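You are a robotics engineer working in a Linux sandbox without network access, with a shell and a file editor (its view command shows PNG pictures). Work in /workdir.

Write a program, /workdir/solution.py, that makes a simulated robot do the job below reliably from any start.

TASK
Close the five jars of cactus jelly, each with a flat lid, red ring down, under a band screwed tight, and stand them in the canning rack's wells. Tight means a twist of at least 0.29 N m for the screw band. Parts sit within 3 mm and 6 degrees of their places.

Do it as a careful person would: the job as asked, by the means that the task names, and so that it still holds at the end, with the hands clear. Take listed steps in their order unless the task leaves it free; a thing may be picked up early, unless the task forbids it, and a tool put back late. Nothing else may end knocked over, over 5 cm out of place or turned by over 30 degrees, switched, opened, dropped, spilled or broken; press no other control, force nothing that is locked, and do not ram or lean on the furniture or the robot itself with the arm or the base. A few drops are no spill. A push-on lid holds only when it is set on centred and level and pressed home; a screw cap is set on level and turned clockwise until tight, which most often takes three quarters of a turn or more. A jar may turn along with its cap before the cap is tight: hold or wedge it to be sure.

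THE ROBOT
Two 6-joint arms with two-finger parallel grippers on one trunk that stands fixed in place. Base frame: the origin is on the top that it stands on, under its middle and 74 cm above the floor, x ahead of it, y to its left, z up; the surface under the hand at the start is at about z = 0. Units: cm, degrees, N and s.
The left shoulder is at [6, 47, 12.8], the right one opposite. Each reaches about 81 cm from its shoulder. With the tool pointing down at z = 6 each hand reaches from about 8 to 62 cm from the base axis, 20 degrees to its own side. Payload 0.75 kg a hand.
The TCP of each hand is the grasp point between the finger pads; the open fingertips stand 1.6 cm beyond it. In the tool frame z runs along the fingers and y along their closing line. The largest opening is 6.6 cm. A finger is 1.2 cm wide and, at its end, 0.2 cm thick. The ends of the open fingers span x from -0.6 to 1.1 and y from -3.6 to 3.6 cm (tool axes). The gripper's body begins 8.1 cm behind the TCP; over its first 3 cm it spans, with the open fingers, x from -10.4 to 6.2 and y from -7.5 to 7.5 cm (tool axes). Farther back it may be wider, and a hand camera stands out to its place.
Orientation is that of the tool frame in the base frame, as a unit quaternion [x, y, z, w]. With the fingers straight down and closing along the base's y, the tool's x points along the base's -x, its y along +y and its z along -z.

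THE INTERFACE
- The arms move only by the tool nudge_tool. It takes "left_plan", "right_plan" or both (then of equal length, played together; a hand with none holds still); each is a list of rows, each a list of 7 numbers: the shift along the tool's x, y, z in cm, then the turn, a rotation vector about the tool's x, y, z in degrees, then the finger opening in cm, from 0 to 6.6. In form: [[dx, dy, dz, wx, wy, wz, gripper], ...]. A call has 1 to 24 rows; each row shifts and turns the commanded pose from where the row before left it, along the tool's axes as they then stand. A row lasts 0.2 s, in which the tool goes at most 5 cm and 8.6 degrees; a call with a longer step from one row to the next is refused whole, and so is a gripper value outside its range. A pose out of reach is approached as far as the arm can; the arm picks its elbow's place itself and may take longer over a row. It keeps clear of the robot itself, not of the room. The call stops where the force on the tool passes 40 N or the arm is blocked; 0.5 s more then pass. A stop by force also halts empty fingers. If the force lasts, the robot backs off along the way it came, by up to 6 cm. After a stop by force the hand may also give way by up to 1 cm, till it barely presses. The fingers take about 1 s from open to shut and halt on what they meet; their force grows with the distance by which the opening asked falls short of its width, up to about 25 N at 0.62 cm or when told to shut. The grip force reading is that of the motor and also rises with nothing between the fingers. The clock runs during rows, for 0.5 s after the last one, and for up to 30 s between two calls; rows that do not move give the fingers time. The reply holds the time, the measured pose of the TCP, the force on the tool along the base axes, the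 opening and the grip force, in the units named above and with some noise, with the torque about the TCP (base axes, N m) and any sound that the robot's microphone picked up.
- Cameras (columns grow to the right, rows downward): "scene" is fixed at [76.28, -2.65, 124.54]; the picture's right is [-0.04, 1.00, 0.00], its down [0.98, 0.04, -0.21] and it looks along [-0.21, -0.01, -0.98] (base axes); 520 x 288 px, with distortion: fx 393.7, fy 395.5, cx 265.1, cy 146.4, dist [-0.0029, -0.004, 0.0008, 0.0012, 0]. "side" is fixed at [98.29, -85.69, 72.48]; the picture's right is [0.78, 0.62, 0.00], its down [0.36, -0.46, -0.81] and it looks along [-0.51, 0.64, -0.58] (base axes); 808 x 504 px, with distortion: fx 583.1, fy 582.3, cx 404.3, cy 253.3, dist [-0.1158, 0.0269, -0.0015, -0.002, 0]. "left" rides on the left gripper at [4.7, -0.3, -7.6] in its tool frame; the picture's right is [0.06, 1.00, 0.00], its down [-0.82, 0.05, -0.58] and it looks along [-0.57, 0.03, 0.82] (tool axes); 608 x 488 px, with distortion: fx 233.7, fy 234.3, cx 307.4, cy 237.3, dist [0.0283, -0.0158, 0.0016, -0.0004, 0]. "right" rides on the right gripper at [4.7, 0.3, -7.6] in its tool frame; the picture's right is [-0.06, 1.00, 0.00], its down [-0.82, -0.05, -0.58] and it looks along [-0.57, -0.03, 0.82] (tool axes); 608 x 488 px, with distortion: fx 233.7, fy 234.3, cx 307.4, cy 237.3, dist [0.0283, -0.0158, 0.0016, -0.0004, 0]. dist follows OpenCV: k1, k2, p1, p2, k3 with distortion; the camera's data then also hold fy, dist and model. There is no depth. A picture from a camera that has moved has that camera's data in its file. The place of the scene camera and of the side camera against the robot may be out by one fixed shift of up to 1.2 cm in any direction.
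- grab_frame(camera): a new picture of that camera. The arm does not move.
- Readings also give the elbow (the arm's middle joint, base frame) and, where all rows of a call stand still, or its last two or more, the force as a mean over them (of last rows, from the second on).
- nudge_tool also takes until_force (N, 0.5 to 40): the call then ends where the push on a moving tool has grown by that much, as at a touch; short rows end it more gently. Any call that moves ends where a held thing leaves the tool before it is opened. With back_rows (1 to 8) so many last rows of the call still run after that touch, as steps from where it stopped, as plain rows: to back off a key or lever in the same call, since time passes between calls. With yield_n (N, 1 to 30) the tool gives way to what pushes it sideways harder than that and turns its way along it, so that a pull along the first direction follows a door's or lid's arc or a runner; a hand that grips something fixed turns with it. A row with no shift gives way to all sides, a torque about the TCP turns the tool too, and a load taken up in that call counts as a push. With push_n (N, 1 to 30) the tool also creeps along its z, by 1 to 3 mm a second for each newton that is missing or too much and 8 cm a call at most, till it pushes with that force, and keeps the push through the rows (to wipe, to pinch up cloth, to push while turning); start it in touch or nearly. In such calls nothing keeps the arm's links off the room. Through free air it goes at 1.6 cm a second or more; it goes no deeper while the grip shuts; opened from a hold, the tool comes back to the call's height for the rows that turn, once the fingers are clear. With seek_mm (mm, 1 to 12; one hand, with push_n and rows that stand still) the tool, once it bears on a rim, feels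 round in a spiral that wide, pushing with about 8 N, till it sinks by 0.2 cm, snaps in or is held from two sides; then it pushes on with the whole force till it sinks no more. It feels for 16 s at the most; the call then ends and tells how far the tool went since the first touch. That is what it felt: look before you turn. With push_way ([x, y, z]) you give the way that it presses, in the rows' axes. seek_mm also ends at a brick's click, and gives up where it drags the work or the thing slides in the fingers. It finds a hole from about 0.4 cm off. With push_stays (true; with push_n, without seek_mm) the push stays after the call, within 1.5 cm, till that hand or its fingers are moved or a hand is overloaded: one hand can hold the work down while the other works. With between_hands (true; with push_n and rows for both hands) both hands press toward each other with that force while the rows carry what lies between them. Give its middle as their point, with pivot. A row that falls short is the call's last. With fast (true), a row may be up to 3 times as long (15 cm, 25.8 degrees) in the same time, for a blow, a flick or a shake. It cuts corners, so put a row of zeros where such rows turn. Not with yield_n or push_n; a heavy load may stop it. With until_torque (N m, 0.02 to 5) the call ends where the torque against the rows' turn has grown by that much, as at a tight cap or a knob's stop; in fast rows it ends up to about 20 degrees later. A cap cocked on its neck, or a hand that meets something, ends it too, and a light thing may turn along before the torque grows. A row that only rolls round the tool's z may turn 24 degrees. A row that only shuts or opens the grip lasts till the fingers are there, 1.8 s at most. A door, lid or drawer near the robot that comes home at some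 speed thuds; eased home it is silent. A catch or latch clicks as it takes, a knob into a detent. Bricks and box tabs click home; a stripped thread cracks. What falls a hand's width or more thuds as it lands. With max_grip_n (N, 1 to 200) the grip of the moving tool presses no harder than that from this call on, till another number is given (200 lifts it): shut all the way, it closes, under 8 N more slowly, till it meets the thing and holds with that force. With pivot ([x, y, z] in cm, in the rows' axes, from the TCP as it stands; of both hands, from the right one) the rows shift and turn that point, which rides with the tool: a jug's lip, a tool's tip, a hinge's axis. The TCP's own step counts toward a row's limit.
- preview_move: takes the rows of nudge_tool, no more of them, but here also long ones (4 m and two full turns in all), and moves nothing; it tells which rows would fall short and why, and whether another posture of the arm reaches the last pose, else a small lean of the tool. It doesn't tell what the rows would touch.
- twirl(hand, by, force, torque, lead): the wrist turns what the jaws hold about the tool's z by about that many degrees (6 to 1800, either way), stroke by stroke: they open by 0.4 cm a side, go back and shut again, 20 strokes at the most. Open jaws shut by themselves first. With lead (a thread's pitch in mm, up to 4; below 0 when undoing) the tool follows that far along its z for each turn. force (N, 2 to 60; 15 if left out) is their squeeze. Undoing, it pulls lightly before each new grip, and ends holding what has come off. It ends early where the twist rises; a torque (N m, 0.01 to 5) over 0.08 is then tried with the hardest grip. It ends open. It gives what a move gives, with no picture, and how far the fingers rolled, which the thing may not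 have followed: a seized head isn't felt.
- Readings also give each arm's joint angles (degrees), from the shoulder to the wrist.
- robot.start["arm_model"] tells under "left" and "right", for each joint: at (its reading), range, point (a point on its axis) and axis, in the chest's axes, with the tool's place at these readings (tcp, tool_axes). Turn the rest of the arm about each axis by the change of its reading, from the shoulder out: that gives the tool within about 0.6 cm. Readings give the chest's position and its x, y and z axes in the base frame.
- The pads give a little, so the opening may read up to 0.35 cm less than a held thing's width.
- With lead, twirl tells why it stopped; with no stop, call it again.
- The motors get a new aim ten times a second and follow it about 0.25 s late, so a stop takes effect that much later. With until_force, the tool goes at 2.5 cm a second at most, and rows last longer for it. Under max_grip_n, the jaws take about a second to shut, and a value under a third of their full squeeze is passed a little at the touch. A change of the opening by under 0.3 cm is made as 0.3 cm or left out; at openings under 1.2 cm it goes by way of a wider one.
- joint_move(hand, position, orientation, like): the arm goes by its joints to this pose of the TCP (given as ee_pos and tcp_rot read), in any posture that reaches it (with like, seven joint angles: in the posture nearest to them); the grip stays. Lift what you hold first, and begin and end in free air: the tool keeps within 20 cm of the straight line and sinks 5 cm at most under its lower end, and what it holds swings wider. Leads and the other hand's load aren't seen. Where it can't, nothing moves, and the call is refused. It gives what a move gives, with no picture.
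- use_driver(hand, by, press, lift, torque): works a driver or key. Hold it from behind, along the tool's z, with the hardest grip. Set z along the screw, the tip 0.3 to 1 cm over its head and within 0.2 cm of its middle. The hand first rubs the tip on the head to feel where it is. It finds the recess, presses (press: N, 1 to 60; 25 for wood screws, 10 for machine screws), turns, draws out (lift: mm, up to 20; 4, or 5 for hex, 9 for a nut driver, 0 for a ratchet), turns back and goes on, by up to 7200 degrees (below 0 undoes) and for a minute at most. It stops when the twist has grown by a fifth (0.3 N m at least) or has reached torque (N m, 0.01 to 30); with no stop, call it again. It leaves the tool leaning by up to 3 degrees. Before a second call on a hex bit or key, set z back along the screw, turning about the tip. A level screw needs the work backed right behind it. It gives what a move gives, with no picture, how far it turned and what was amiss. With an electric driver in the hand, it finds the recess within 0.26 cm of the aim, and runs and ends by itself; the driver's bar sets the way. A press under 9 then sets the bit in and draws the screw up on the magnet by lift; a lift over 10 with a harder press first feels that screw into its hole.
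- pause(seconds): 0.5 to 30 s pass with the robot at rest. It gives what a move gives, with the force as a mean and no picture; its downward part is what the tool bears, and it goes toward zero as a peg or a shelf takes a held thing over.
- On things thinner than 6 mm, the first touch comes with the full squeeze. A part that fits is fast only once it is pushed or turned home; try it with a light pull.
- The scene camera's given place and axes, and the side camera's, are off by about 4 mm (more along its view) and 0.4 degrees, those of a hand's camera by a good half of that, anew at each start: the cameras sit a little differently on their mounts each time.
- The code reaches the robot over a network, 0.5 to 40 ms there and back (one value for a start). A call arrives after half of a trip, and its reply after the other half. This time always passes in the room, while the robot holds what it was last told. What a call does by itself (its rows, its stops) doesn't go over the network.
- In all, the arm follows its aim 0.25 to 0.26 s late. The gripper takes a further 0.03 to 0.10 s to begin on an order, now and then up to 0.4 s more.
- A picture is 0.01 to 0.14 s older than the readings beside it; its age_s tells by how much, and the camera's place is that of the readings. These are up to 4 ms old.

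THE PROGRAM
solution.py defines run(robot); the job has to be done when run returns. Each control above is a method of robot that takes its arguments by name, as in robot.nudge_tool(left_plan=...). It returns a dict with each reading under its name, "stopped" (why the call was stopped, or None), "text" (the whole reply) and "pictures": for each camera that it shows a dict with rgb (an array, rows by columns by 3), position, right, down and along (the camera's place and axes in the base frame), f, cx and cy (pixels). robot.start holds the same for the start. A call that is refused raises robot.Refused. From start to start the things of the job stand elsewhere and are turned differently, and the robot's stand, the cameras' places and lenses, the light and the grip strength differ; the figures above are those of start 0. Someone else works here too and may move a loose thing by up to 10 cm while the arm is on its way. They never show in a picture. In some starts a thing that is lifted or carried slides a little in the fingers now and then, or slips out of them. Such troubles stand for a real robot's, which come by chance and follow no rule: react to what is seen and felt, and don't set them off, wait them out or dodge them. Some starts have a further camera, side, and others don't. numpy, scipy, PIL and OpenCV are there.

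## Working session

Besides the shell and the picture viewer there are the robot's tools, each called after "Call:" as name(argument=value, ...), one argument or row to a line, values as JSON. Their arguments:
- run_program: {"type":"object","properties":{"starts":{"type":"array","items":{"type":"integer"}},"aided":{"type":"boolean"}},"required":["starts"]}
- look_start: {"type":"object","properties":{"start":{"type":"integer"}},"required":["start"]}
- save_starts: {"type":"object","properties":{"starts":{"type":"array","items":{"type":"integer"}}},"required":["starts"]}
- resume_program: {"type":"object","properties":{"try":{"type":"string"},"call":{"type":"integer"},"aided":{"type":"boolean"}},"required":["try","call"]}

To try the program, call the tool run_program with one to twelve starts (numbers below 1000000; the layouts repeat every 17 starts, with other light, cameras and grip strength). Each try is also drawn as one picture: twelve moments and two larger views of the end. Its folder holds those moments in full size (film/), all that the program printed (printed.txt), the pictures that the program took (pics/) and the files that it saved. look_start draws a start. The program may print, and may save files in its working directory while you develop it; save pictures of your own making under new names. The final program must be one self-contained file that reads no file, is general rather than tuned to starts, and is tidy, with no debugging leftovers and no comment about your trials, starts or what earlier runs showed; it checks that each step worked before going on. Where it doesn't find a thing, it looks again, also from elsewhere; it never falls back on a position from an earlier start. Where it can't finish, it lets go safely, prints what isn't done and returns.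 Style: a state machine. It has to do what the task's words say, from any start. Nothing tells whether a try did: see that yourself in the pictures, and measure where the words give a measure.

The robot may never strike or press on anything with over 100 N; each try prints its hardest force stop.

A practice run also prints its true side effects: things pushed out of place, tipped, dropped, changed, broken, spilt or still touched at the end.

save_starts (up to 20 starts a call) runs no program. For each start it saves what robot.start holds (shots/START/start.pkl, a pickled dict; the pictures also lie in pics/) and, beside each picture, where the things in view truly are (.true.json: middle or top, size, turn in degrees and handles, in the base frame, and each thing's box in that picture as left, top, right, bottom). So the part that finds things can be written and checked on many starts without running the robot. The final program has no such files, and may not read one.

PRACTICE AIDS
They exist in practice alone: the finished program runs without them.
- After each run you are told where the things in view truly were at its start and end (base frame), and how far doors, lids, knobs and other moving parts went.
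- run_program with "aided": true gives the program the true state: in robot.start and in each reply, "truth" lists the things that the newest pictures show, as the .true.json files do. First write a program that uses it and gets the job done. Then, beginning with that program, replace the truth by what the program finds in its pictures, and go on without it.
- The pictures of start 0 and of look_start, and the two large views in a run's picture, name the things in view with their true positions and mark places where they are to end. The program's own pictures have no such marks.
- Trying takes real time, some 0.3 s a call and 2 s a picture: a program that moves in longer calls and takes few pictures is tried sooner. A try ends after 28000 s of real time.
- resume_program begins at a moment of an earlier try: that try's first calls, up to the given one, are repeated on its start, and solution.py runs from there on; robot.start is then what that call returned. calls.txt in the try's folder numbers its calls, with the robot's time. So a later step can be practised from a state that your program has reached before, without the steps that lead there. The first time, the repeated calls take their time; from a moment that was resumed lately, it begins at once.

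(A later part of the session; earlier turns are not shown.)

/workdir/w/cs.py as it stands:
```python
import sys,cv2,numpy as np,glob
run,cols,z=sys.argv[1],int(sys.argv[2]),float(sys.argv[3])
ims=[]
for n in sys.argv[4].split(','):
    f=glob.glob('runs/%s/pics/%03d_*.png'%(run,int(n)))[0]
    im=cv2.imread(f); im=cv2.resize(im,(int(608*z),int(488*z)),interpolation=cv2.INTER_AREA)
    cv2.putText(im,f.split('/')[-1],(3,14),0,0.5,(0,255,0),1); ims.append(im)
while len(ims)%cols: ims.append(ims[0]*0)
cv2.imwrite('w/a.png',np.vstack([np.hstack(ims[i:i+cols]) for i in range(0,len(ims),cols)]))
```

View /workdir/w/a.png

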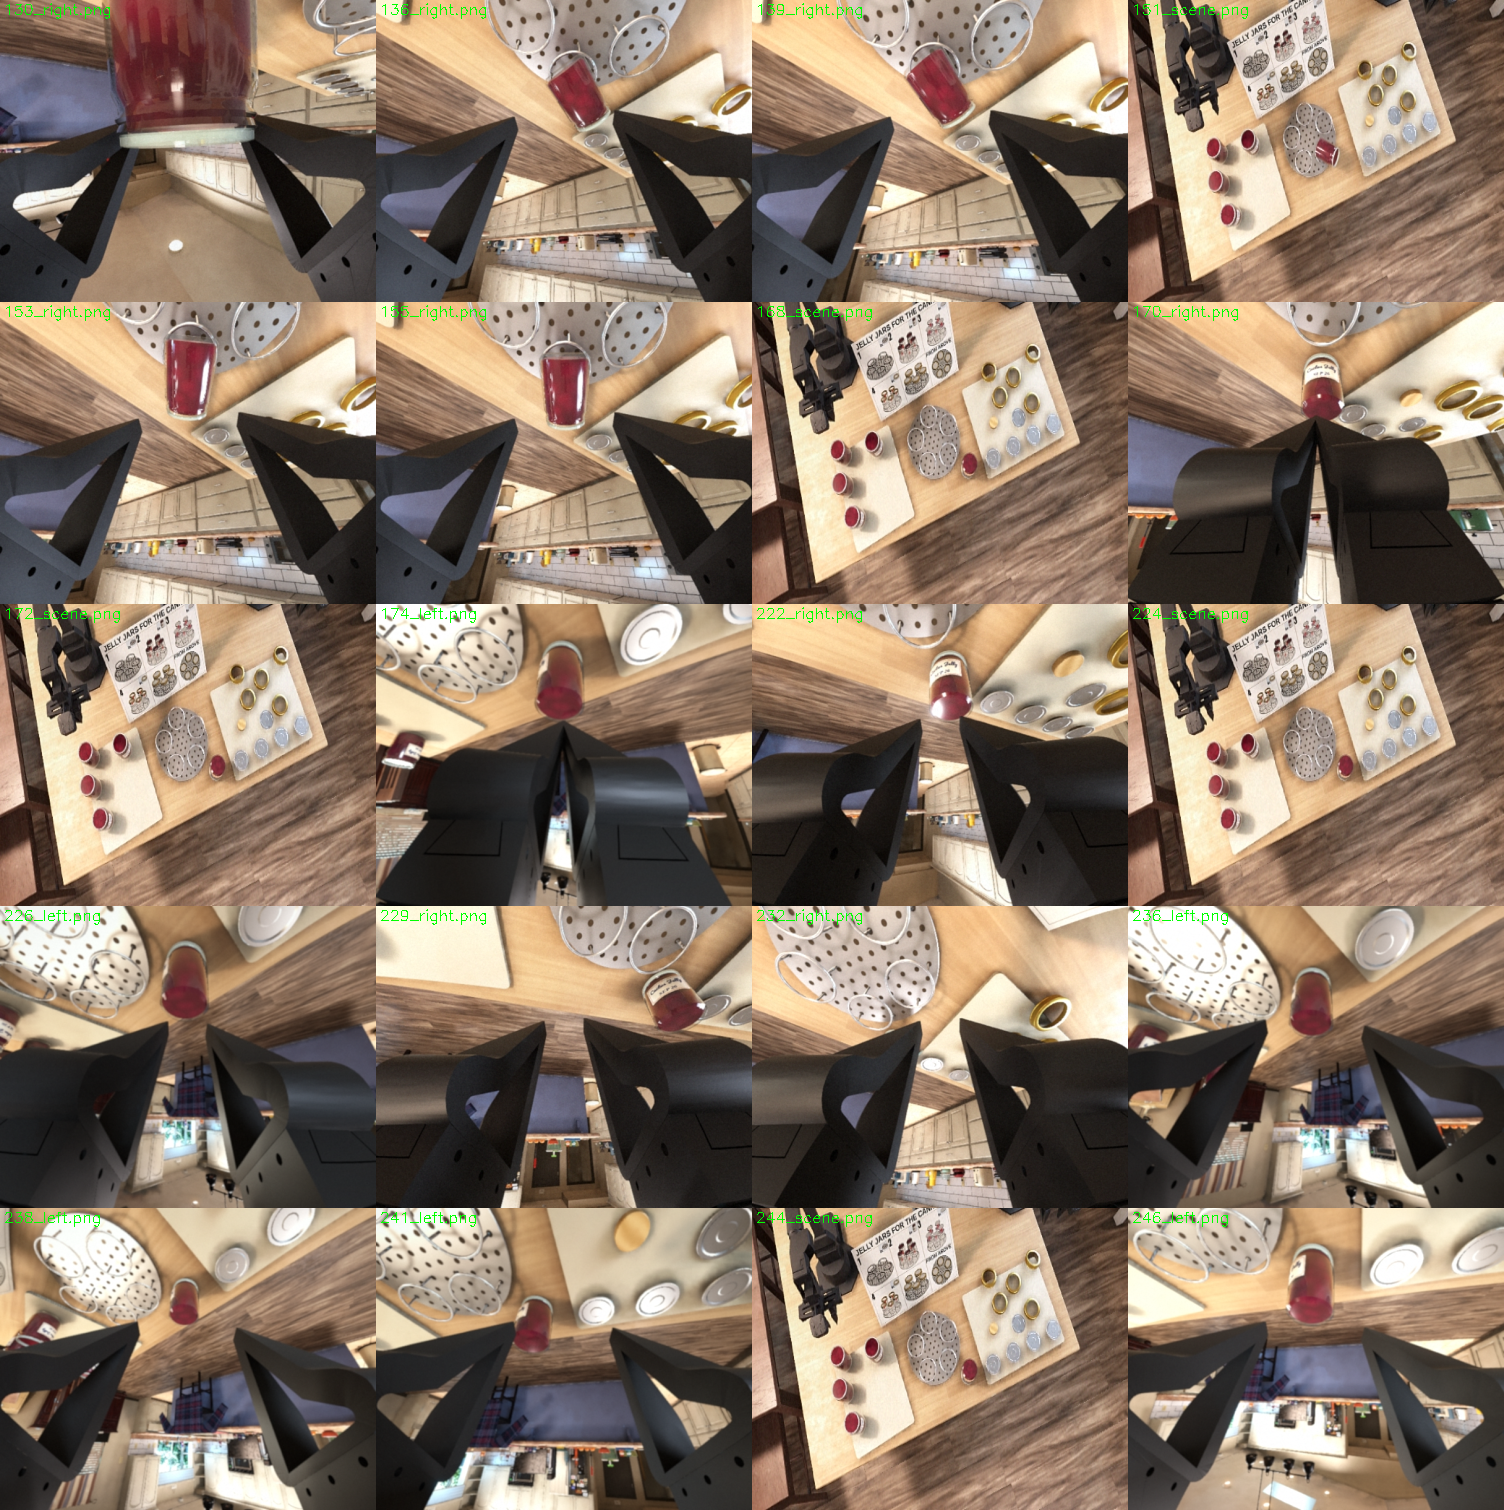

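```bash
cd /workdir && sed -n 25,158p src/f_job.py && sed -n 673,816p src/f_job.py
```

```text
class Grip:
    """Where a point of the tool goes, counted from the top of a part, and how the tool is turned.

    Its stops are the places that it passes there: how far ahead, and how far up."""

    def __init__(self, point, offset, r, stops=((0.0, 0.0), (0.0, 3.0)), up=UP):
        self.point, self.offset, self.r = point, offset, r
        self.ahead = unit(cross(r[:, 1], up))
        self.stops = [offset + ahead * self.ahead + rise * up for ahead, rise in stops]


def lid_grips(yaw, normal, height):
    """A lid is wider than the fingertips open, so they come down beyond its middle and draw back round it."""
    for off, pitch in itertools.product((0, 20, -20, 40, -40), (40, 32, 46, 22)):
        tilt = swing(UP, normal)
        r = tilt @ attitude(yaw + off, pitch)
        depth = np.clip(height - 3.3 * abs(r[2, 1]) + 0.05, 0.3, 1.25)
        beyond_middle = max((depth - 0.1) * np.tan((pitch + 11.3) * RADIAN) + 0.15, 0.8 + 0.55 * (depth - 0.3))
        yield Grip(HEEL, tilt @ (beyond_middle * heading(yaw + off) - depth * UP), r, ((0.0, 0.0), (1.7, 0.0), (1.7, 3.0)))


def band_grips(yaw, normal):
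    """A band is pinched by its wall."""
    for off, pitch, side in itertools.product((0, 25, -25, 50, -50), (15, 3, 27), (1, -1)):
        r = swing(UP, normal) @ attitude(yaw + off, pitch)
        yield Grip(PAD, -side * 3.25 * r[:, 1] - (0.55 - 0.5 * np.sin(pitch * RADIAN)) * normal, r)


def neck_grips(yaw, pitch):
    return [Grip(WAIST, -NECK_GRIP * UP, attitude(yaw + off, pitch), ((0.0, 0.0), (0.0, 3.2))) for off in YAWS]


def mouth_grips(jar):
    """The fingers come down before the mouth of a fallen jar, as low as they can, slide onto the neck and raise it round the foot."""
    banks = (0, 3, -3, 7, -7, 13, -13, 19, -19) + (jar.lean < 50) * (*range(30, 360, 30),)
    for bank, pitch in itertools.product(banks, (8, 0, 16)):
        own, slant = turn(jar.normal, bank) @ swing(UP, jar.normal), max(jar.lean + pitch, RAISED_SLANT)
        r, side = own @ attitude(bearing(jar.normal), slant), -own @ heading(bearing(jar.normal))
        before, low = 2.1 + max(jar.normal @ r @ (WAIST - PAD), 0.0), min(3.3 * abs(r[2, 1]) - 0.7, 0.0) * (slant > 60)
        stops = ((before, 4.2), (before, 1.9), (before, low), (0.0, low), (0.0, 0.0))
        grip = Grip(WAIST, -np.interp(slant, (60, 85), (NECK_GRIP, MOUTH_GRIP)) * jar.normal, r, stops, side if jar.normal[2] else UP)
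        edge = (0.6 - JAR_HEIGHT) * jar.normal - 3.39 * side
        arc = [edge + turn(r[:, 1], (RAISED_SLANT - slant) * k / 3) @ (grip.offset - edge) for k in (1, 2, 3)]
        grip.stops += [*arc, arc[-1] + 3.5 * UP]
        yield grip


def body_grips(floor, jar):
    """The fingers come down behind the foot of a lying jar and slide along its body, as low as the floor lets them.

    Their leading edges lean over the jar, and so roll it into the middle."""
    for behind, bank, pitch in itertools.product((1.1, 0.2), (0, 4, -4, 8, -8, 13, -13), (-8, -2, 5)):
        r, up = (turn(jar.normal, bank) @ v for v in (attitude(bearing(jar.normal), pitch), UP))
        tips = (box((TIP_FRONT - 0.3, TIP_BACK + 0.3), (-3.8, 3.8), (TIP_Z, TIP_Z), 8) - BLADE) @ r.T
        start = BODY_GRIP - BULK[jar.kind][1] - behind - (tips @ jar.normal).max()
        lows = [max(floor(tip) + 0.3 - tip[2] for tip in jar.centre + (along - BODY_GRIP) * jar.normal + tips) / up[2]
                for along in np.linspace(start, 0, 6)]
        slide = [(share * start, max(lows)) for share in (1.0, 0.55, 0.0)]
        if max(lows) < 0.75 and lows[-1] < 0.45:
            yield Grip(BLADE, -BODY_GRIP * jar.normal, r, ((start, 7.0), (start, lows[0]), *slide, (0.0, lows[-1])), up)


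class Push:
    """A fallen jar is rolled from the side, turned by a push near one end, or shoved along its axis.

    It climbs a step, after a free run, only if the fingertips rise along with its surface."""

    def __init__(self, jar, way, along=0.0, step=0.0, free=0.0):
        self.jar, self.way, self.along, self.step, self.free = jar, way, along, step, free
        self.across = abs(way @ jar.normal) < 0.1
        self.length = free + CLIMB_BY if step else ROLL_BY if self.across else SHOVE_BY

    def outcome(self, floor):
        """Where the jar is likely to lie afterwards, if nothing stops it. floor gives the height under a point."""
        jar, (radius, height) = self.jar, BULK[self.jar.kind]
        middle = jar.middle + (0.5 if self.along else 1.0) * self.length * self.way
        axis = unit(heading(bearing(jar.normal)) + 0.09 * self.along * self.way)
        return Part(jar.kind, at_height(middle, min(floor(middle) + radius, jar.middle[2] + self.step)) + height / 2 * axis, axis)

    def grips(self, yaw):
        """The shut fingertips come down beside the jar, push, and go up again."""
        jar, extent = self.jar, 0.1 + ((self.jar.middle - self.jar.outline()) @ self.way).max()
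        start = jar.middle + self.along * jar.normal + (0.5 if self.along or self.step else 1.2) * UP
        start, end = start if self.across else at_height(start, WELL_HEIGHT + 1.0), self.length + 0.8 + self.step
        rise = self.step and self.step + 1.6
        stops = ((-1.6, 4.5), (-1.6, 0.0), (self.free + 0.3, 0.0), (end, rise), (end - 2.0, 4.5 + rise))
        for off, pitch in itertools.product((0, 45, -45, 90, -90), (8, 25, 40)):
            grip = Grip(PAD, start - jar.centre, attitude(yaw + off, pitch))
            grip.stops = [grip.offset + (ahead - extent) * self.way + up * UP for ahead, up in stops]
            yield grip


def pushes_on(floor, jar):
    """The ways to push a fallen jar, which is never by an open mouth."""
    axis = heading(bearing(jar.normal))
    for side in (cross(UP, axis), cross(axis, UP)):
        yield from (Push(jar, side, along) for along in (0.0, 3.7, -3.7))
        steps = {free: floor(jar.middle + (free + 2.4) * side) - floor(jar.middle) for free in np.arange(0.0, 6.1, 0.5)}
        yield from [Push(jar, side, step=step, free=free) for free, step in steps.items() if step > 0][:1]
    yield from [Push(jar, axis)] + [Push(jar, -axis)] * (jar.kind != "lying jar")


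def root_grips(yaw, pitch, up=UP, stops=((0.0, 0.0), (0.0, 4.6))):
    """A closed jar is wider than the fingertips open, so they come down beyond it and their roots take its band."""
    return [Grip(ROOT, -BAND_GRIP * up, swing(UP, up) @ attitude(yaw + off, pitch), stops, up) for off in YAWS]


def ring_hooks(way, yaw):
    """The shut fingertips dip into a ring of the rack and draw it this way."""
    for pitch, off in itertools.product((20, 32, 44), (0, 30, -30)):
        grip = Grip(PAD - 1.4 * UP, 0 * UP, attitude(yaw + off, pitch))
        grip.stops = [ahead * way + up * UP for ahead, up in ((1, 5), (1, 0), (DRAW_BY + 3.8, 0), (DRAW_BY + 2, 0), (DRAW_BY + 2, 5))]
        yield grip


def crowding(gap):
    """The cost of having no more room than this."""
    return np.exp(-1.5 * np.maximum(gap, -5.0))


def cost(moves):
    return sum(move[0] for move in moves)


def twist_of(readings):
    """The twist that a band has taken, by the greatest of these readings."""
    return sum(sorted(readings)[-4:]) / 4


def levelled(r, held):
    """The tool's axes, turned so that what it holds is level."""
    return swing(r @ held.normal, UP) @ r


    def ways_to_take(self, jar):
        """The kinds of grip that suit a fallen jar, each with the state that uses it."""
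        by_neck, by_body = (mouth_grips, self.raise_by_neck), (partial(body_grips, self.room.floor), self.take_by_body)
        return [by_neck] * (jar.kind == "lying jar") + [by_body] * (jar.lean > 80)

    def gain_by(self, push):
        """What a push is worth: the room round the jar afterwards and in the grips on it, unless it has lain there before."""
        jar, in_grips = push.outcome(self.room.floor), [-3.0]
        for arm, (grips, _) in itertools.product(self.arms, self.ways_to_take(jar)):
            with arm.unladen(OPEN):
                in_grips += [self.room_for(arm, jar, grip, [push.jar]) for grip in list(grips(jar))[::2]]
        sunk = max(0.3, *(self.room.floor(point) - point[2] for point in jar.outline()))
        around = self.room.distance(jar.outline(), [push.jar])
        repeats = sum(max(apart(jar.centre, before.centre), apart(jar.foot, before.foot)) < 1.7 for before in self.pushed_from)
        return min(around, 0.3) + 0.05 * min(around, 5.0) + 0.6 * min(max(in_grips), 1.5) - 2 * sunk - repeats

    def push_clear(self, jar):
        """A fallen jar that leaves the fingers no room is pushed to where there is more."""
        options = []
        for push in pushes_on(self.room.floor, jar):
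            gain = self.gain_by(push)
            for arm in self.arms:
                with arm.unladen(0.0):
                    for grip in push.grips(arm.facing(jar.middle)):
                        beside = arm.room_at(arm.posture(PAD, jar.centre + grip.stops[1], grip.r))
                        gap = min(self.room_for(arm, jar, grip), beside + 0.4, 1.0)
                        options.append((gap > 0, gain + 0.3 * gap, arm, grip, push))
            log("push", push.way, push.along, push.step, "gain %.2f" % gain, max((option[:2] for option in options if option[4] is push)))  # DEV
        has_room, _, arm, grip, push = max(options, key=lambda option: option[:2])
        if not has_room or len(self.pushed_from) >= MOST_PUSHES:
            self.lose(jar)
            raise Trouble("no hand has room at the fallen jar")
        if arm.held:
            return self.put_aside
        self.make_way_for(arm).fingers(0.0)
        above, *sweep = jar.centre + grip.stops
        arm.travel(PAD, above, grip.r, exact=0.2)
        self.pushed_from.append(jar)
        self.lose(jar)
        for at, step in zip(sweep, (0.6, 0.2, 0.15, 0.6)):
            arm.put(PAD, at, step=step, learn=step > 0.2)
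            log("pushed", arm.hand, arm.pose[0] + arm.pose[1] @ PAD - at, arm.read("contact_force"))  # DEV
        self.lose(push.outcome(self.room.floor))
        return self.check_mat

    def check_mat(self):
        """The mat and the board lie loose, and a jar that is pushed against one of them may shift it."""
        before = self.room.mat
        self.room.refit(self.open_scene())
        if self.room.mat is not before:
            self.station = self.best_station()
        return self.find_work

    def raise_by_neck(self, arm, jar):
        """The jar is held lightly and swivels as its neck is raised. Then it is gripped hard and lifted."""
        self.make_way_for(arm).open()
        grip = self.best_grip(arm, [jar], mouth_grips)[1]
        arm.travel(WAIST, jar.centre - 3.5 * jar.normal * jar.lean / 90 - 7.5 * grip.r[:, 2], grip.r, exact=0.15)
        jar = self.examine_lying(arm.look(), jar, 1.0)
        grip = self.best_grip(arm, [jar], mouth_grips)[1]
        above, *stops, lifted = jar.centre + grip.stops + self.change / 60 * grip.r[:, 1]
        log("grip", to_vector(grip.r @ attitude(bearing(jar.normal)).T), self.room_for(arm, jar, grip))  # DEV
        arm.put(WAIST, above, grip.r, step=1.0)
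        for at, exact in zip(stops, (0.06, 0.08, None, None)):
            arm.put(WAIST, at, step=0.35, exact=exact)
            log("at", arm.pose[0] + arm.pose[1] @ WAIST - at, arm.read("contact_force"), arm.q)  # DEV
        self.lose(jar)
        if arm.fingers(5.0, force=SWIVEL_SQUEEZE) < 5.8:
            raise Trouble("the fingers have missed the jar's neck")
        self.room.forget(self.work)
        for at in stops[4:]:
            arm.put(WAIST, at, step=0.4, learn=False)
            log("w", arm.width, arm.read("finger_force"), arm.pose[0] + arm.pose[1] @ WAIST - at)  # DEV
        arm.fingers(4.5)
        axis = attitude(0.0, RAISED_SLANT)[2]
        arm.hold(Part("jar", WAIST + size(grip.offset) * axis, axis).moved(*arm.pose), JAR_WEIGHT)
        arm.put(WAIST, lifted, step=0.5, learn=False)
        self.check_hold(arm)
        return partial(self.bring_jar, arm, True)

    def take_by_body(self, arm, jar):
        """The fingertips feel for the floor, since they must pass as low as they can and yet not rub on it."""
        self.make_way_for(arm).open()
        grip = self.best_grip(arm, [jar], partial(body_grips, self.room.floor), enough=0.5)[1]
        log("grip", to_vector(attitude(bearing(jar.normal)).T @ grip.r), (grip.stops[0] - grip.offset) @ jar.normal, self.room_for(arm, jar, grip))  # DEV
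        arm.travel(BLADE, jar.centre + grip.stops[0], grip.r, exact=0.12)
        before, jar = jar, self.examine_lying(arm.look(), jar, 1.0)
        spin = swing(before.normal, jar.normal)
        behind, *slide = jar.centre + np.array(grip.stops[1:]) @ spin.T
        self.lose(jar)
        arm.put(BLADE, behind + 1.5 * UP, spin @ grip.r, step=0.7, exact=0.08)
        arm.put(BLADE, behind - 0.6 * UP, step=0.25, learn=False)
        lift = max((arm.pose[0] + arm.pose[1] @ BLADE - behind)[2] + 0.33, 0.1) * UP
        log("lift", lift, arm.read("contact_force"))  # DEV
        for at, exact in zip(slide, (0.06, 0.1, None, 0.15)):
            arm.put(BLADE, at + lift, step=0.3, exact=exact)
            log("at", (arm.pose[0] + arm.pose[1] @ BLADE - at - lift) @ turn(UP, bearing(jar.normal)), arm.read("contact_force"))  # DEV
            tell(self, "    ", jar, True)  # DEV
        if arm.fingers(5.0) < 5.9:
            raise Trouble("the fingers have missed the lying jar")
        tell(self, "gripped", jar, True); log("w", arm.width)  # DEV
        self.room.forget(self.work)
        arm.hold(Part("closed jar" if self.work.strokes else "jar", jar.centre + lift, jar.normal), JAR_WEIGHT)
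        arm.held.centre -= EY * arm.held.centre[1]
        arm.shift(3 * UP, step=0.6)
        tell(self, "lifted", arm.carried, True)  # DEV
        self.check_hold(arm)
        return partial(self.bring_jar, arm)

    def upend(self, arm, spot):
        """Sets a jar that is held across the fingers on the edge of its foot, and lets it swivel upright round that edge.

        The wider the fingers then stand, the nearer it is to their tips, and the farther they must go on before they rise."""
        def grips(_):
            for pitch, off in itertools.product((62, 56, 50), YAWS):
                grip = Grip(held.centre - depth * held.normal, -depth * UP, attitude(arm.facing(spot) + off, pitch))
                edge, slant = 3.0 * grip.ahead - height * UP, angle_between(grip.r @ held.normal, UP)
                arc = [edge + turn(grip.r[:, 1], slant * k / 3) @ (grip.offset - edge) for k in (3, 2, 1, 0)]
                grip.stops = [arc[0] + 2.5 * UP, *arc, arc[-1] + 1.8 * (grip.ahead + UP), arc[-1] + 2.7 * grip.ahead + 8.4 * UP]
                yield grip

        held, height = arm.held, BULK[arm.held.kind][1]
        jar, depth = Part(held.kind, spot + height * UP), (held.centre - BLADE) @ held.normal
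        with arm.unladen():
            grip = self.best_grip(arm, [jar], grips)[1]
        above, *arc = jar.centre + grip.stops[:-2]
        arm.travel(grip.point, above, grip.r, exact=0.2)
        tell(self, "slanted", arm.carried, True); log("w", arm.width, "lean", arm.carried.lean)  # DEV
        arm.put(grip.point, arc[0] - 0.3 * UP, step=0.35, learn=False)
        arm.load = 0.0
        arm.fingers(5.0, force=SWIVEL_SQUEEZE)
        for at in arc[1:]:
            arm.put(grip.point, at - 0.2 * UP, step=0.3, learn=False)
            log("swivel", arm.pose[0] + arm.pose[1] @ grip.point - at, arm.read("contact_force"), arm.width, arm.read("finger_force"))  # DEV
            tell(self, "swivel", jar, True)  # DEV
        (p, r), deeper = arm.pose, 1.8 + np.clip(5 * (arm.width - 6.32), 0.0, 1.3)
        arm.let_go()
        tell(self, "let go", jar, True)  # DEV
        arm.put(grip.point, p + r @ grip.point + deeper * grip.ahead + 1.8 * UP, step=0.4, learn=False)
        tell(self, "off it", jar, True)  # DEV
        arm.shift(0.9 * grip.ahead + 6.6 * UP, step=0.6)
        tell(self, "upright", jar, True)  # DEV
        self.check_release(arm, held, JAR_WEIGHT, spot)
```

```bash
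cd /workdir && sed -n 895,1000p src/f_job.py; ls runs/114_start265/pics | grep png | sed -n 24,110p | tr '\n' ' '
```

```text
    def choose(self, kind, part, grips):
        """The given part, or else the loose one nearest to the station, and a grip on it."""
        self.make_way_for(self.left).open()
        if part is None and not self.loose(kind):
            self.search(self.left)
        parts = [part] if part else sorted(self.loose(kind), key=lambda part: apart(part.centre, self.station))
        return self.best_grip(self.left, parts, grips, self.under(part))

    def under(self, part):
        """The jar that a part lies on, if any."""
        return [self.work] if part and self.work and apart(part.centre, self.work.centre) < 4 else []

    def recheck(self, part, reach=2.5):
        """Looks at a lid or band from where the hand is. One that lies on the jar is not a loose part."""
        shot = self.left.look()
        if self.under(part):
            found = locate_tilted(shot, locate(shot, part.kind, part.centre, part.normal, 1.2, 0.8, 8.0))
            return found if seen_well(found) else part
        return self.examine(shot, part, reach)

    def take_lid(self, lid=None):
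        def grips(lid):
            """A lid that lies askew on the jar is best taken along the way that it has strayed."""
            normal, height = lid.normal if lid.lean > 4 else UP, lid.centre[2] - self.room.floor(lid.centre)
            if self.under(lid):
                strayed = wrap(2 * (bearing(self.work.centre - lid.centre) - arm.facing(lid.centre))) / 2
                yield from itertools.islice(lid_grips(arm.facing(lid.centre) + strayed, normal, 0.8), 4)
            yield from lid_grips(arm.facing(lid.centre) + self.change, normal, 0.36 if self.under(lid) or height < 0.85 else height)

        arm = self.left
        lid, grip = self.choose("lid", lid, grips)
        arm.travel(HEEL, lid.centre + 3.2 * UP, grip.r)
        lid = self.recheck(lid)
        grip = self.best_grip(arm, [lid], grips, self.under(lid))[1]
        at, beyond_it = lid.centre + grip.offset, 1.7 * unit(cross(grip.r[:, 1], lid.normal))
        arm.put(HEEL, at + beyond_it + 1.6 * UP, grip.r, step=1.0, exact=0.1)
        flat = lid.centre[2] - self.room.floor(lid.centre) < 0.85
        arm.put(HEEL, at + beyond_it, step=0.5, exact=None if flat else 0.1, learn=not flat)
        arm.put(HEEL, at, step=0.4, learn=not flat)
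        lag = (arm.pose[0] + arm.pose[1] @ HEEL - at) @ unit(beyond_it)
        if flat and lag > 0.2:
            log("flat", arm.pose[0] + arm.pose[1] @ HEEL - at, arm.read("contact_force"))  # DEV
            arm.shift(-lag * unit(beyond_it), step=0.3, learn=False)
        log("at", arm.pose[0] + arm.pose[1] @ HEEL - at, arm.read("contact_force"))  # DEV
        self.room.forget(lid)
        arm.hold(lid)
        if not 6.0 < arm.fingers(5.6, force=LID_SQUEEZE) < 6.4:
            log("w", arm.width)  # DEV
            self.leave(arm)
            raise Trouble("the fingers have missed the lid")
        arm.shift(3 * UP, step=1.0)
        if 1.2 < lid.centre[2] - self.room.floor(lid.centre) < 2.2:
            self.room.learn(Part("puck", lid.foot))
        self.check_hold(arm)
        return self.set_lid if self.work else self.next_step

    def nudge_lid(self, lid):
        """A lid that overhangs the rim is pushed toward the middle with the shut fingertips, till it drops into its seat."""
        def nudges(lid):
            for way, pitch in itertools.product((inward, -inward), (0, 10)):
                grip = Grip(PAD, jar.centre - lid.centre - 0.45 * UP, attitude(bearing(way), pitch - 10 * (way is not inward)))
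                tips = box((TIP_FRONT, TIP_BACK), (0, 0), (TIP_Z, TIP_Z)) - PAD
                home, out = 3.4 + (tips @ grip.r.T @ inward).max(), apart(lid.centre, jar.centre) + 0.8
                grip.stops = [grip.offset - (home + off) * inward + up * UP for off, up in ((out, 3), (out, 0), (0, 0), (1, 0), (1, 4))]
                yield grip

        arm, jar, inward = self.left, self.work, unit(at_height(self.work.centre - lid.centre, 0))
        arm.fingers(0.0)
        grip = self.best_grip(arm, [lid], nudges, [jar])[1]
        above, *push = lid.centre + grip.stops
        arm.travel(PAD, above, grip.r, exact=0.1)
        for at, step, exact in zip(push, (0.6, 0.15, 0.4, 0.8), (0.08, 0.1, None, None)):
            arm.put(PAD, at, step=step, exact=exact)
            log("nudge", arm.pose[0] + arm.pose[1] @ PAD - at, arm.read("contact_force"))  # DEV
        self.setbacks += 1
        return self.inspect_station

    def over_jar(self, kind):
        """Brings the held part over the jar, and measures both; the jar shows a top of this kind."""
        arm, top = self.left, self.work.centre
        r = self.carrying_attitude(arm, top)
        ahead = 1.5 if kind == "lid" else 5.0 - 0.115 * angle_between(r[:, 2], -UP)
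        arm.travel(arm.held.centre, top + 4.2 * UP + ahead * cross(r[:, 1], UP), r, exact=0.2)
        expected = top + (kind == "lid") * LID_RISE * UP
        found = locate(self.check_hold(arm), kind, expected, UP, 1.0, 0.4, 2.0)
        log("under it", found.centre - top, "q %.2f %.2f" % (found.quality, found.shown))  # DEV
        if found.quality < 0.42 or found.shown < 0.12 or abs(found.centre[2] - expected[2]) > 0.35:
            raise Trouble("the jar is not where it was")
        self.work.centre = at_height(found.centre, top[2])

    def lower_on_jar(self, height, above, beside=0.0):
        """Levels the held part a little above the jar, and lowers it till its top is this much higher than the rim."""
        arm, top = self.left, self.work.centre + beside + height * UP
        arm.put(arm.held.centre, top + (above + 0.5) * UP, levelled(arm.aim[1], arm.held), step=0.8)
        arm.put(arm.held.centre, top + above * UP, step=0.25, exact=0.05)
        log("above", arm.carried.centre - top - above * UP)  # DEV
        arm.put(arm.held.centre, top, step=0.3, learn=False)
        log("lowered", arm.carried.centre - top, arm.read("contact_force"))  # DEV

    def set_lid(self):
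        arm = self.left
        self.over_jar("jar")
        self.lower_on_jar(LID_RISE + 0.1, 1.4)
        self.leave(arm)
        return self.inspect_station

055_right.png 059_right.png 062_right.png 064_right.png 067_scene.png 070_left.png 083_left.png 088_left.png 097_right.png 1005_left.png 1011_left.png 1015_left.png 101_right.png 1040_left.png 1044_left.png 1072_left.png 1074_left.png 1076_left.png 1079_left.png 1081_left.png 1106_left.png 1110_right.png 1117_right.png 1120_right.png 1148_right.png 1150_right.png 1152_right.png 1155_right.png 115_right.png 1163_right.png 1174_right.png 1185_left.png 1187_left.png 1200_left.png 1205_left.png 121_right.png 1220_left.png 1222_left.png 1233_left.png 1238_left.png 1247_left.png 1250_left.png 1259_left.png 1265_left.png 1268_left.png 1295_left.png 1301_left.png 1327_left.png 1329_left.png 1331_left.png 1334_left.png 1337_left.png 136_left.png 1377_left.png 1379_left.png 1382_right.png 1386_right.png 1396_right.png 139_left.png 1408_right.png 1419_left.png 1421_left.png 1438_left.png 1441_left.png 1457_left.png 1459_left.png 1470_left.png 1476_left.png 1483_left.png 1489_left.png 1492_left.png 1517_left.png 1520_left.png 1544_left.png 1546_left.png 1548_left.png 1552_left.png 1555_left.png 156_left.png 1580_left.png 161_left.png 164_left.png 166_left.png 168_left.png 170_left.png 173_left.png 175_left.png 
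```

```bash
cd /workdir && ls runs/114_start265/pics | grep png | sort -n | sed -n 26,110p | tr '\n' ' '; python w/cs.py 114_start265 5 0.5 $(ls runs/114_start265/pics | grep "left.png" | sort -n | awk -F_ '$1>=70 && $1<=520 {printf "%d,", $1}' | cut -d, -f1-35)
```

```text
062_right.png 064_right.png 067_scene.png 070_left.png 083_left.png 088_left.png 097_right.png 101_right.png 115_right.png 121_right.png 136_left.png 139_left.png 156_left.png 161_left.png 164_left.png 166_left.png 168_left.png 170_left.png 173_left.png 175_left.png 177_left.png 180_left.png 196_left.png 198_left.png 200_left.png 202_left.png 204_left.png 207_left.png 209_left.png 211_left.png 213_left.png 230_left.png 232_left.png 234_left.png 237_left.png 252_left.png 254_left.png 257_left.png 259_left.png 261_left.png 263_left.png 265_left.png 267_left.png 270_left.png 287_left.png 289_left.png 291_left.png 293_left.png 307_left.png 310_left.png 327_left.png 330_left.png 339_left.png 342_left.png 349_left.png 355_left.png 358_left.png 383_left.png 386_left.png 413_left.png 415_left.png 418_left.png 421_left.png 423_left.png 451_left.png 454_right.png 458_right.png 462_right.png 494_right.png 498_right.png 500_right.png 504_right.png 512_right.png 517_right.png 529_left.png 531_left.png 547_left.png 549_left.png 551_left.png 553_left.png 569_left.png 571_left.png 573_left.png 575_left.png 591_left.png 
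```

View /workdir/w/a.png

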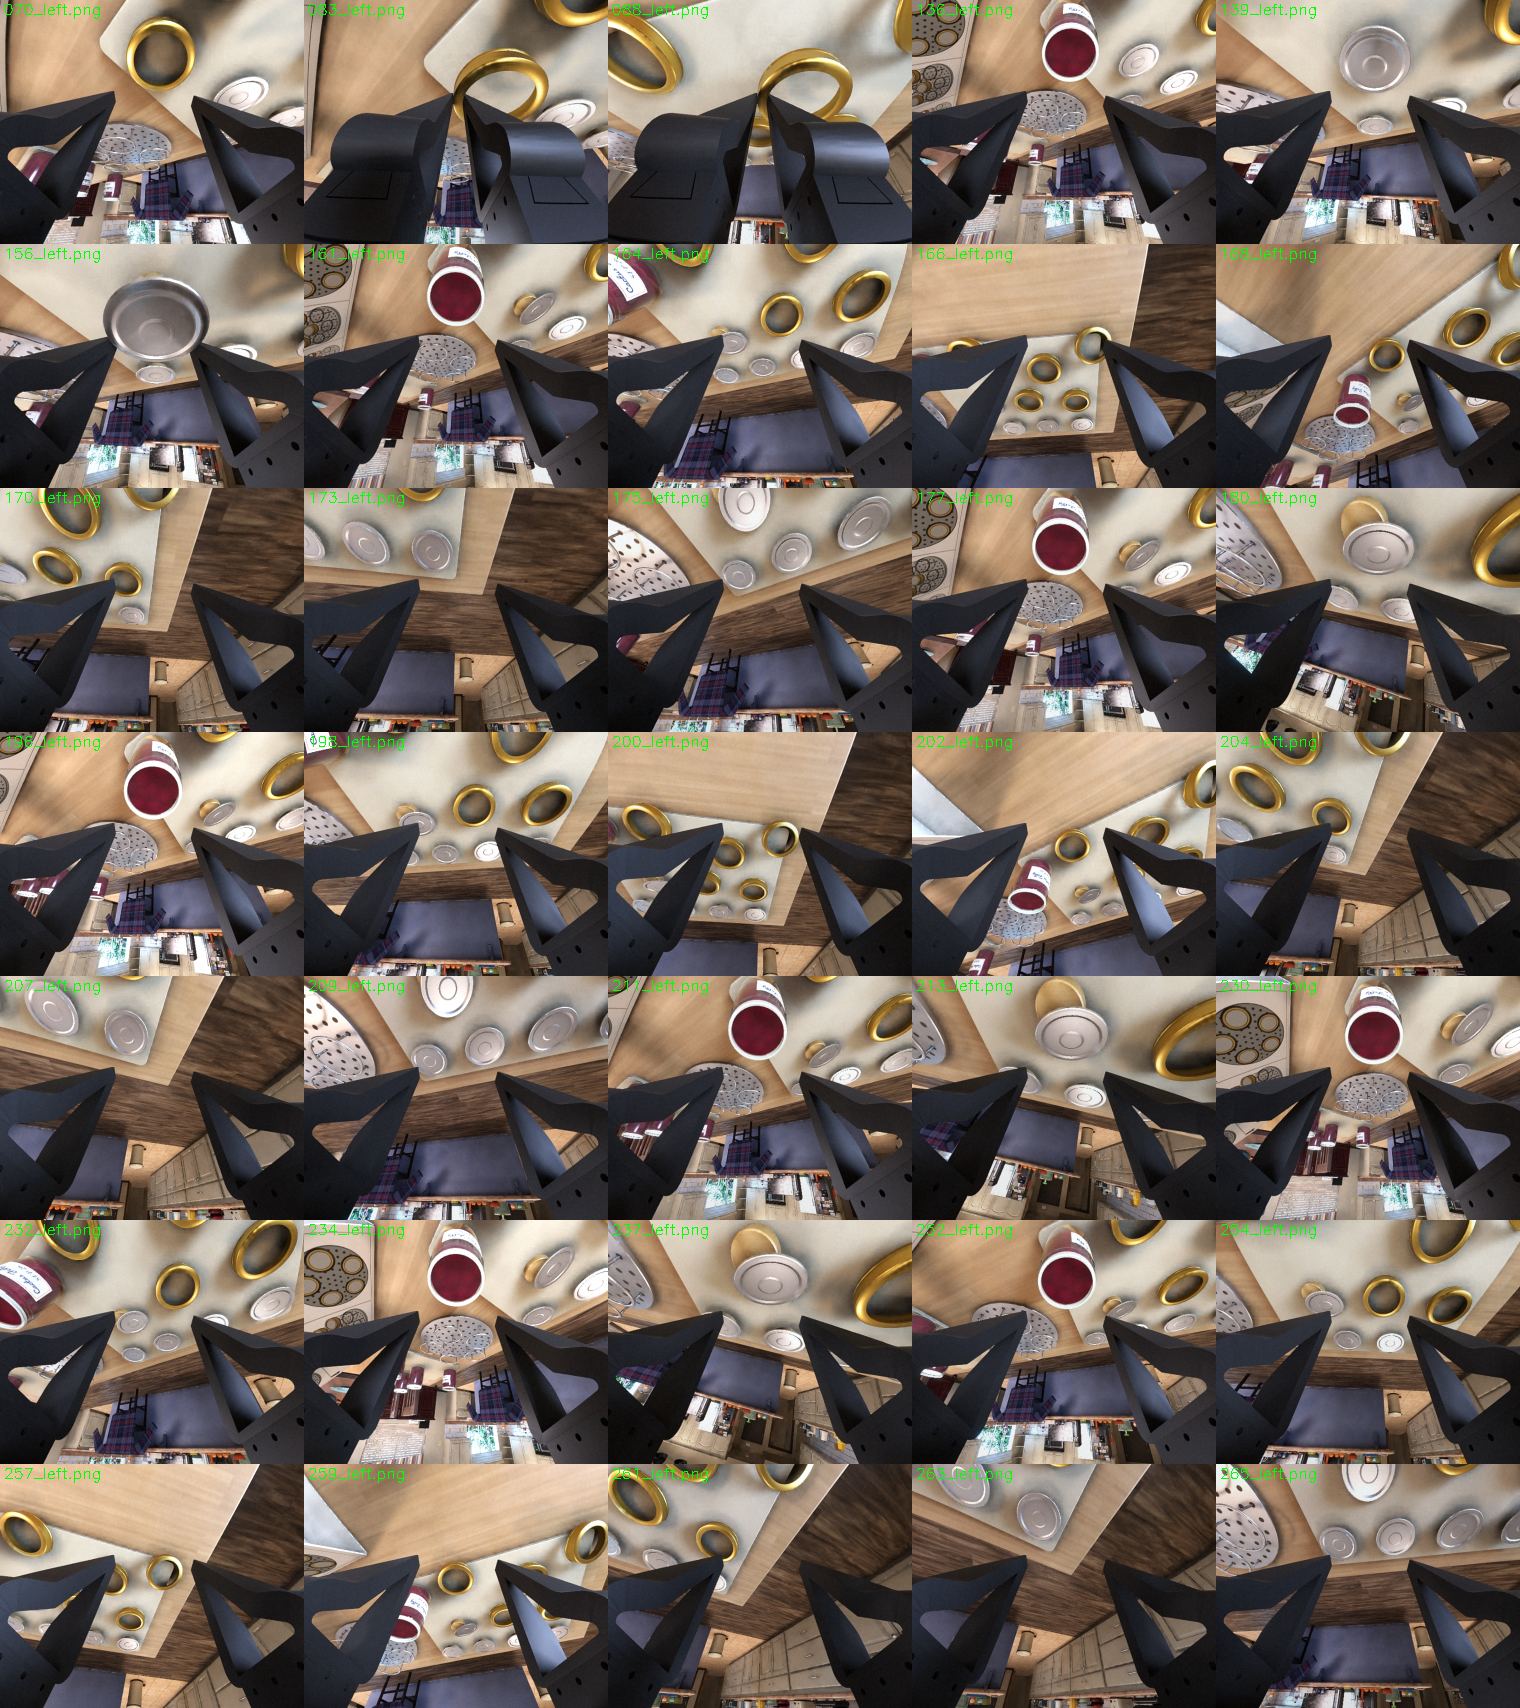

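```bash
cd /workdir && cat dv.sh && cat src/z_dev.py && sed -n 381,403p src/f_job.py && sed -n 452,508p src/f_job.py && sed -n 104,190p src/e_room.py
```

```text
#!/bin/bash
# dv.sh [resume-run call] [STOP] [extra code] : writes the development stub
cat > /workdir/solution.py <<EOT
import sys; sys.path.insert(0,'/workdir')
import lib
from lib import *
lib.RESUME=$([ -n "$1" ] && [ "$1" != - ] && echo "('$1',$2)" || echo None)
lib.STOP=${3:-None}
$(printf "%b" "$4")
def run(robot):
    try: lib.dev_run(robot)
    except SystemExit: pass
EOT
cd /workdir && python -c "import runpy; runpy.run_path(\"solution.py\"); print(\"stub ok\")"
import pickle, time, glob as _glob  # DEV
np.set_printoptions(precision=2, suppress=True, linewidth=200)  # DEV
RESUME, STOP, T0, LINK, SHOTS = None, None, time.time(), [None], []  # DEV
NAMES = {"lid": "flat lid", "band": "screw band", "jar": "jelly jar", "closed jar": "screw band", "lying jar": "jelly jar", "lying closed jar": "jelly jar"}  # DEV
def log(*a):  # DEV
    with open("log.txt", "a") as f: _print(LINK[0].count if LINK[0] else 0, *a, file=f)  # DEV
import builtins; _print = builtins.print  # DEV
def print(*a):  # DEV
    log(*a)  # DEV
    if not str(a[0]).startswith("  !"): _print(LINK[0].count if LINK[0] else 0, *a)  # DEV
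def keep(arm, shot):  # DEV
    SHOTS.append((arm.link.count, arm.hand, shot.origin, shot.axes, shot.tool, shot.q, arm.width, shot.focal, shot.middle, shot.dist, arm.held and (arm.held.kind, arm.held.centre, arm.held.normal)))  # DEV
    pickle.dump(SHOTS, open("shots.pkl", "wb"))  # DEV
def nearest_true(link, name, at):  # DEV
    return min([t for t in link.truth or [] if t["name"] == name], key=lambda t: size(np.array(t["centre"]) - at), default=None)  # DEV
def tell(job, tag, part, fresh=False):  # DEV
    text = ""  # DEV
    if fresh and job.link.truth: job.link.call("grab_frame", camera="scene")  # DEV
    mid = part.centre - part.normal * {"lid": 0.18, "band": 0.83, "jar": 4.8, "lying jar": 4.8, "lying closed jar": 5.22, "closed jar": 0.83}[part.kind]  # DEV
    t = nearest_true(job.link, NAMES[part.kind], mid)  # DEV
    if t: text = "| true %s d %s tilt %s" % (t["centre"], mid - t["centre"], t["tilt"])  # DEV
    log(tag, part.kind, part.centre, "lean %.1f q %.2f %.2f" % (part.lean, part.quality, part.shown), text)  # DEV
def angles(stroke):  # DEV
    link = stroke.arm.link  # DEV
    if not link.truth or not WATCH: return ""  # DEV
    link.call("grab_frame", camera="side" if "side" in WATCH else "scene")  # DEV
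    j, b = nearest_true(link, "jelly jar", stroke.centre), nearest_true(link, "screw band", stroke.centre)  # DEV
    return "jar %s %s band %s %s" % (j["centre"], j["yaw"], b["centre"], b["yaw"])  # DEV
WATCH = ""  # DEV
def checkpoint(job, state):  # DEV
    LINK[0] = job.link  # DEV
    name = getattr(state, "func", state).__name__  # DEV
    log("==", name, "t %.0f real %.0f" % (job.link.reading["t"], time.time() - T0))  # DEV
    robot, reading = job.link.robot, job.link.reading  # DEV
    plays = [a.__dict__.pop("play", None) for a in (job.left, job.right)]  # DEV
    job.link.robot, job.link.reading = None, {k: v for k, v in reading.items() if k != "pictures"}  # DEV
    known = [a.known for a in (job.left, job.right)]  # DEV
    job.left.known = job.right.known = (None, None)  # DEV
    pickle.dump((job, state), open("state_%d.pkl" % job.link.count, "wb"))  # DEV
    job.link.robot, job.link.reading = robot, reading  # DEV
    for a, play in zip((job.left, job.right), plays): a.__dict__.update({"play": play} if play else {})  # DEV
    if STOP and STOP(job, name): raise SystemExit  # DEV
def dev_run(robot):  # DEV
    if not RESUME: return run(robot)  # DEV
    job, state = pickle.load(open(sorted(_glob.glob("/workdir/runs/%s*/state_%d.pkl" % RESUME))[0], "rb"))  # DEV
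    job.link.robot, job.link.truth = robot, robot.start.get("truth")  # DEV
    if not hasattr(job, "feel"): job.feel = Feel(); job.feel.twists = job.free_twists  # DEV
    if job.work and not hasattr(job.work, "twists"): job.work.twists, job.work.wedged = [], False  # DEV
    job.__dict__.setdefault("pushed_from", [])  # DEV
    if EDIT: state = EDIT(job) or state  # DEV
    job.run(state)  # DEV
EDIT, HALT, PROBES = None, False, None  # DEV
def trace(job, arm, kind):  # DEV
    inner = arm.play  # DEV
    def play(rows, **options):  # DEV
        inner(rows, **options)  # DEV
        F, (p, r) = arm.read("contact_force"), arm.pose  # DEV
        job.link.call("grab_frame", camera=arm.hand)  # DEV
        t = nearest_true(job.link, NAMES[kind], p)  # DEV
        log("   ~ corner", p + r @ HEEL, "F", F, "w", arm.width, arm.read("finger_force"), "rows", len(rows), t and (t["centre"], t["tilt"]), [u["centre"] for u in job.link.truth if "rack" in u["name"]])  # DEV
    arm.play = play  # DEV
    def room_for(self, arm, part, grip, spare=()):
        """How much room an arm has in a grip, and on the last bit of the way to it."""
        least = np.inf
        for stop in grip.stops:
            if (q := arm.posture(grip.point, part.centre + stop, grip.r)) is None:
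                return -np.inf
            least = min(least, arm.room_at(q, (part, *spare)), arm.ease(q))
        return least

    def best_grip(self, arm, parts, grips, spare=(), enough=0.75 * BERTH):
        """The first of these parts and its grips that has enough room, or else the one with the most."""
        tried = []
        for part in parts:
            for grip in grips(part):
                tried.append((self.room_for(arm, part, grip, spare), part, grip))
                if tried[-1][0] > enough:
                    return part, grip
        gap, part, grip = max(tried, key=lambda option: option[0], default=(-1, None, None))
        log("  ! little room", arm.hand, "%.2f" % gap)  # DEV
        if gap < -min(0.1 * self.setbacks, 0.4):
            raise Trouble(f"the {arm.hand} hand has no room to take the next part" if tried else "a part is missing")
        return part, grip

    def room_to_deliver(self, arm, spot, pitch):
        jar = Part("jar", spot + JAR_HEIGHT * UP)
        return max(self.room_for(arm, jar, grip, self.room.parts) for grip in neck_grips(arm.facing(spot), pitch)[:5])

    def station_cost(self, spot):
        if self.left.posture(PAD, spot + 17 * UP, attitude(self.left.facing(spot))) is None:
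            return np.inf
        lids = sorted(apart(lid.centre, spot) for lid in self.loose("lid")) + [np.inf] * 2
        gaps = [2 * (lids[0] - 6.5), lids[1] - 10.5, max(self.room_to_deliver(self.right, spot, pitch) for pitch in (45, 50, 55))]
        return crowding(np.array(gaps)).sum() + 0.1 * len(self.bands_near(spot))

    def best_station(self):
        """The jars are closed near the corner of the mat that both hands reach; the mat keeps them from turning."""
        corner = np.array([3.8, 3.8, 0.0]) - np.array([*MAT_SIZE, 0.0]) / 2
        return min((self.room.mat.world(corner + [x, y, MAT_TOP]) for x in (0, 1.5, 3.5, 6) for y in (0, 2)), key=self.station_cost)

    def bands_near(self, spot):
        return [band for band in self.loose("band") if apart(band.centre, spot) < 8.5]

    def free_spot(self, arm):
        """The spot of an arm's mat or board with the most room round it."""
        fixture, extent, room, reach = (self.room.mat, MAT_SIZE, 11.0, 42) if arm is self.left else (self.room.board, BOARD_SIZE, 18.0, 48)
        spots = fixture.world(box(*np.outer(np.array(extent) / 2 - 4.6, [-1, 1]), (MAT_TOP, MAT_TOP)))
        others = [self.station, self.station + 2 * EY, self.room.rack.origin, *(part.middle for part in self.room.parts)]
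        return max(spots, key=lambda spot: min(room, *(apart(spot, at) for at in others)) - 0.03 * abs(apart(spot, arm.shoulder) - reach))

    def carrying_attitude(self, arm, place):
        """The tool's axes for setting down what it holds, from the side that has room; a jar may lean a little for reach."""
        held, options = arm.held, []
        level = levelled(arm.pose[1], held)
        yaw, top = arm.facing(place) - bearing(cross(level[:, 1], UP)), Part(held.kind, place + BULK[held.kind][1] * UP)
        for lean, off in itertools.product((0, 3, 6) if arm.load else (0,), (*YAWS, 40, -40)):
            grip = Grip(held.centre, 0 * UP, turn(UP, yaw + off) @ turn(level[:, 1], -lean) @ level)
            with arm.unladen():
                options.append((min(self.room_for(arm, top, grip, [self.work]), 0.75 * BERTH) - 0.2 * lean, grip.r))
        return max(options, key=lambda option: option[0])[1]

    # ------------------------------------------------------------ getting ready

    def survey(self):
        for arm in (self.right, self.left):
            arm.park()
        self.room.fit(self.scene(), [arm.shoulder for arm in self.arms])
        yaws = [self.calibrate(arm) for arm in self.arms]
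        if apart(self.room.rack_in(self.scene()).origin, self.room.rack.origin) > 1.0:
            raise Trouble("the rack has been moved")
        self.room.rack = Spot(*self.room.rack.origin[:2], yaws[-1])
        log("rack", self.room.rack.origin, yaws)  # DEV
        for arm in (self.right, self.left):
            self.search(arm)
        return self.choose_station

    def choose_station(self):
        self.station = self.best_station()
        log("station", self.station, len(self.room.parts))  # DEV
        return self.draw_rack if max(move[0] for move in self.plan()) > 1.0 else self.next_step

class Room:
    """The fixtures and the loose parts as they were last seen."""

    def __init__(self):
        self.parts = []
        self.card = self.mat = self.board = self.rack = self.scene_pose = None

    def fit(self, scene, feet):
        """Finds the fixtures. The plates under the arms' feet tell where the scene camera truly is."""
        self.card = fit_outline(scene, "card", (28, -5, 0), (14, 16, 24))
        masked = scene.copy()
        self.hide_card(masked)
        errors = [camera_error(masked, *plate_edges(feet), (7, 7, 5, 3, 2, 1.5), most_roll) for most_roll in (0.0, 1.0)]
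        shift, roll, _ = max(errors, key=lambda error: error[2])
        log("scene", shift, roll, _)  # DEV
        scene.origin, scene.axes = self.scene_pose = scene.origin + shift, scene.axes @ turn(scene.axes[2], roll).T
        self.card = fit_outline(scene, "card", (*self.card.origin[:2], self.card.yaw), (2.5, 2.5, 3))
        self.mat = fit_outline(scene, "mat", (52, 28, 0), (14, 14, 15))
        self.board = fit_outline(scene, "board", (52, -40, 0), (14, 14, 15))
        self.rack = self.rack_in(scene)

    def refit(self, scene):
        """Finds the mat and the board again. What lies on one that has been shifted has gone along with it."""
        for name, extent in (("mat", MAT_SIZE), ("board", BOARD_SIZE)):
            before = getattr(self, name)
            now = fit_outline(scene, name, (*before.origin[:2], before.yaw), (4, 4, 9))
            log("refit", name, now.origin - before.origin, now.yaw - before.yaw, now.quality, before.quality)  # DEV
            if apart(now.origin, before.origin) + 0.4 * abs(now.yaw - before.yaw) > 0.7:
                for part in self.parts:
                    if before.inside(part.middle, extent) > 0:
                        part.centre = now.world(before.local(part.centre))
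                setattr(self, name, now)

    def rack_in(self, scene):
        scene.origin, scene.axes = self.scene_pose
        return fit_outline(scene, "rack", (50, -5, 0), (20, 20, 0))

    def floor(self, point):
        """The height of the surface under a point."""
        if max(self.mat.inside(point, MAT_SIZE), self.board.inside(point, BOARD_SIZE)) > 0:
            return MAT_TOP
        return RACK_FLOOR if apart(point, self.rack.origin) < RACK_RADIUS else 0.0

    def support(self, top):
        """The height of what a jar with this top stands on: the surface under it, or the rack's rings."""
        perched = apart(top, self.rack.origin) < RACK_RADIUS and top[2] > WELL_HEIGHT + BULK["jar"][1] - 0.8
        return WELL_HEIGHT + 0.2 if perched else self.floor(top)

    def card_distance(self, points):
        half = np.array([*CARD_SIZE, 1.0]) / 2
        return beyond(np.abs(self.card.local(points) @ turn(EY, 90 - CARD_LEAN) + half * [1, 0, 1]) - half).min()

    def distance(self, points, spare=()):
        """The least distance of these points from the card, the rack and the parts, but for the spared ones."""
        card = self.card_distance(points)
        solids = [part for part in self.parts if part not in spare]
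        if self.rack not in spare and points[:, 2].min() < WELL_HEIGHT + 3:
            solids += [Part("plate", self.rack.origin + RACK_FLOOR * UP), *(Part("well", well + 0.2 * UP) for well in wells_of(self.rack))]
        return float(min([card, 5 * card, *(solid.distance(points).min() for solid in solids)]))

    def hide_card(self, shot):
        """Its drawings of bands and jars are not to be taken for parts."""
        face = box((-CARD_SIZE[0], 0), np.array([-0.5, 0.5]) * CARD_SIZE[1], (0, 0))
        shot.hide_ahead(self.card.world(face @ turn(EY, 90 - CARD_LEAN).T), 2)

    def of_kind(self, *kinds):
        return [part for part in self.parts if part.kind in kinds]

    def at(self, part):
        """What is now known to be in a part's place."""
        return next((known for known in self.of_kind(part.kind) if apart(known.centre, part.centre) < 3.5), part)

    def forget(self, *parts):
        self.parts = [part for part in self.parts if part not in parts]

    def learn(self, part):
        """Takes note of a part, in place of whatever was known to be there."""
        self.forget(*[known for known in self.parts if apart(known.middle, part.middle) < 3.5])
        self.parts.append(part)
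        return part
```

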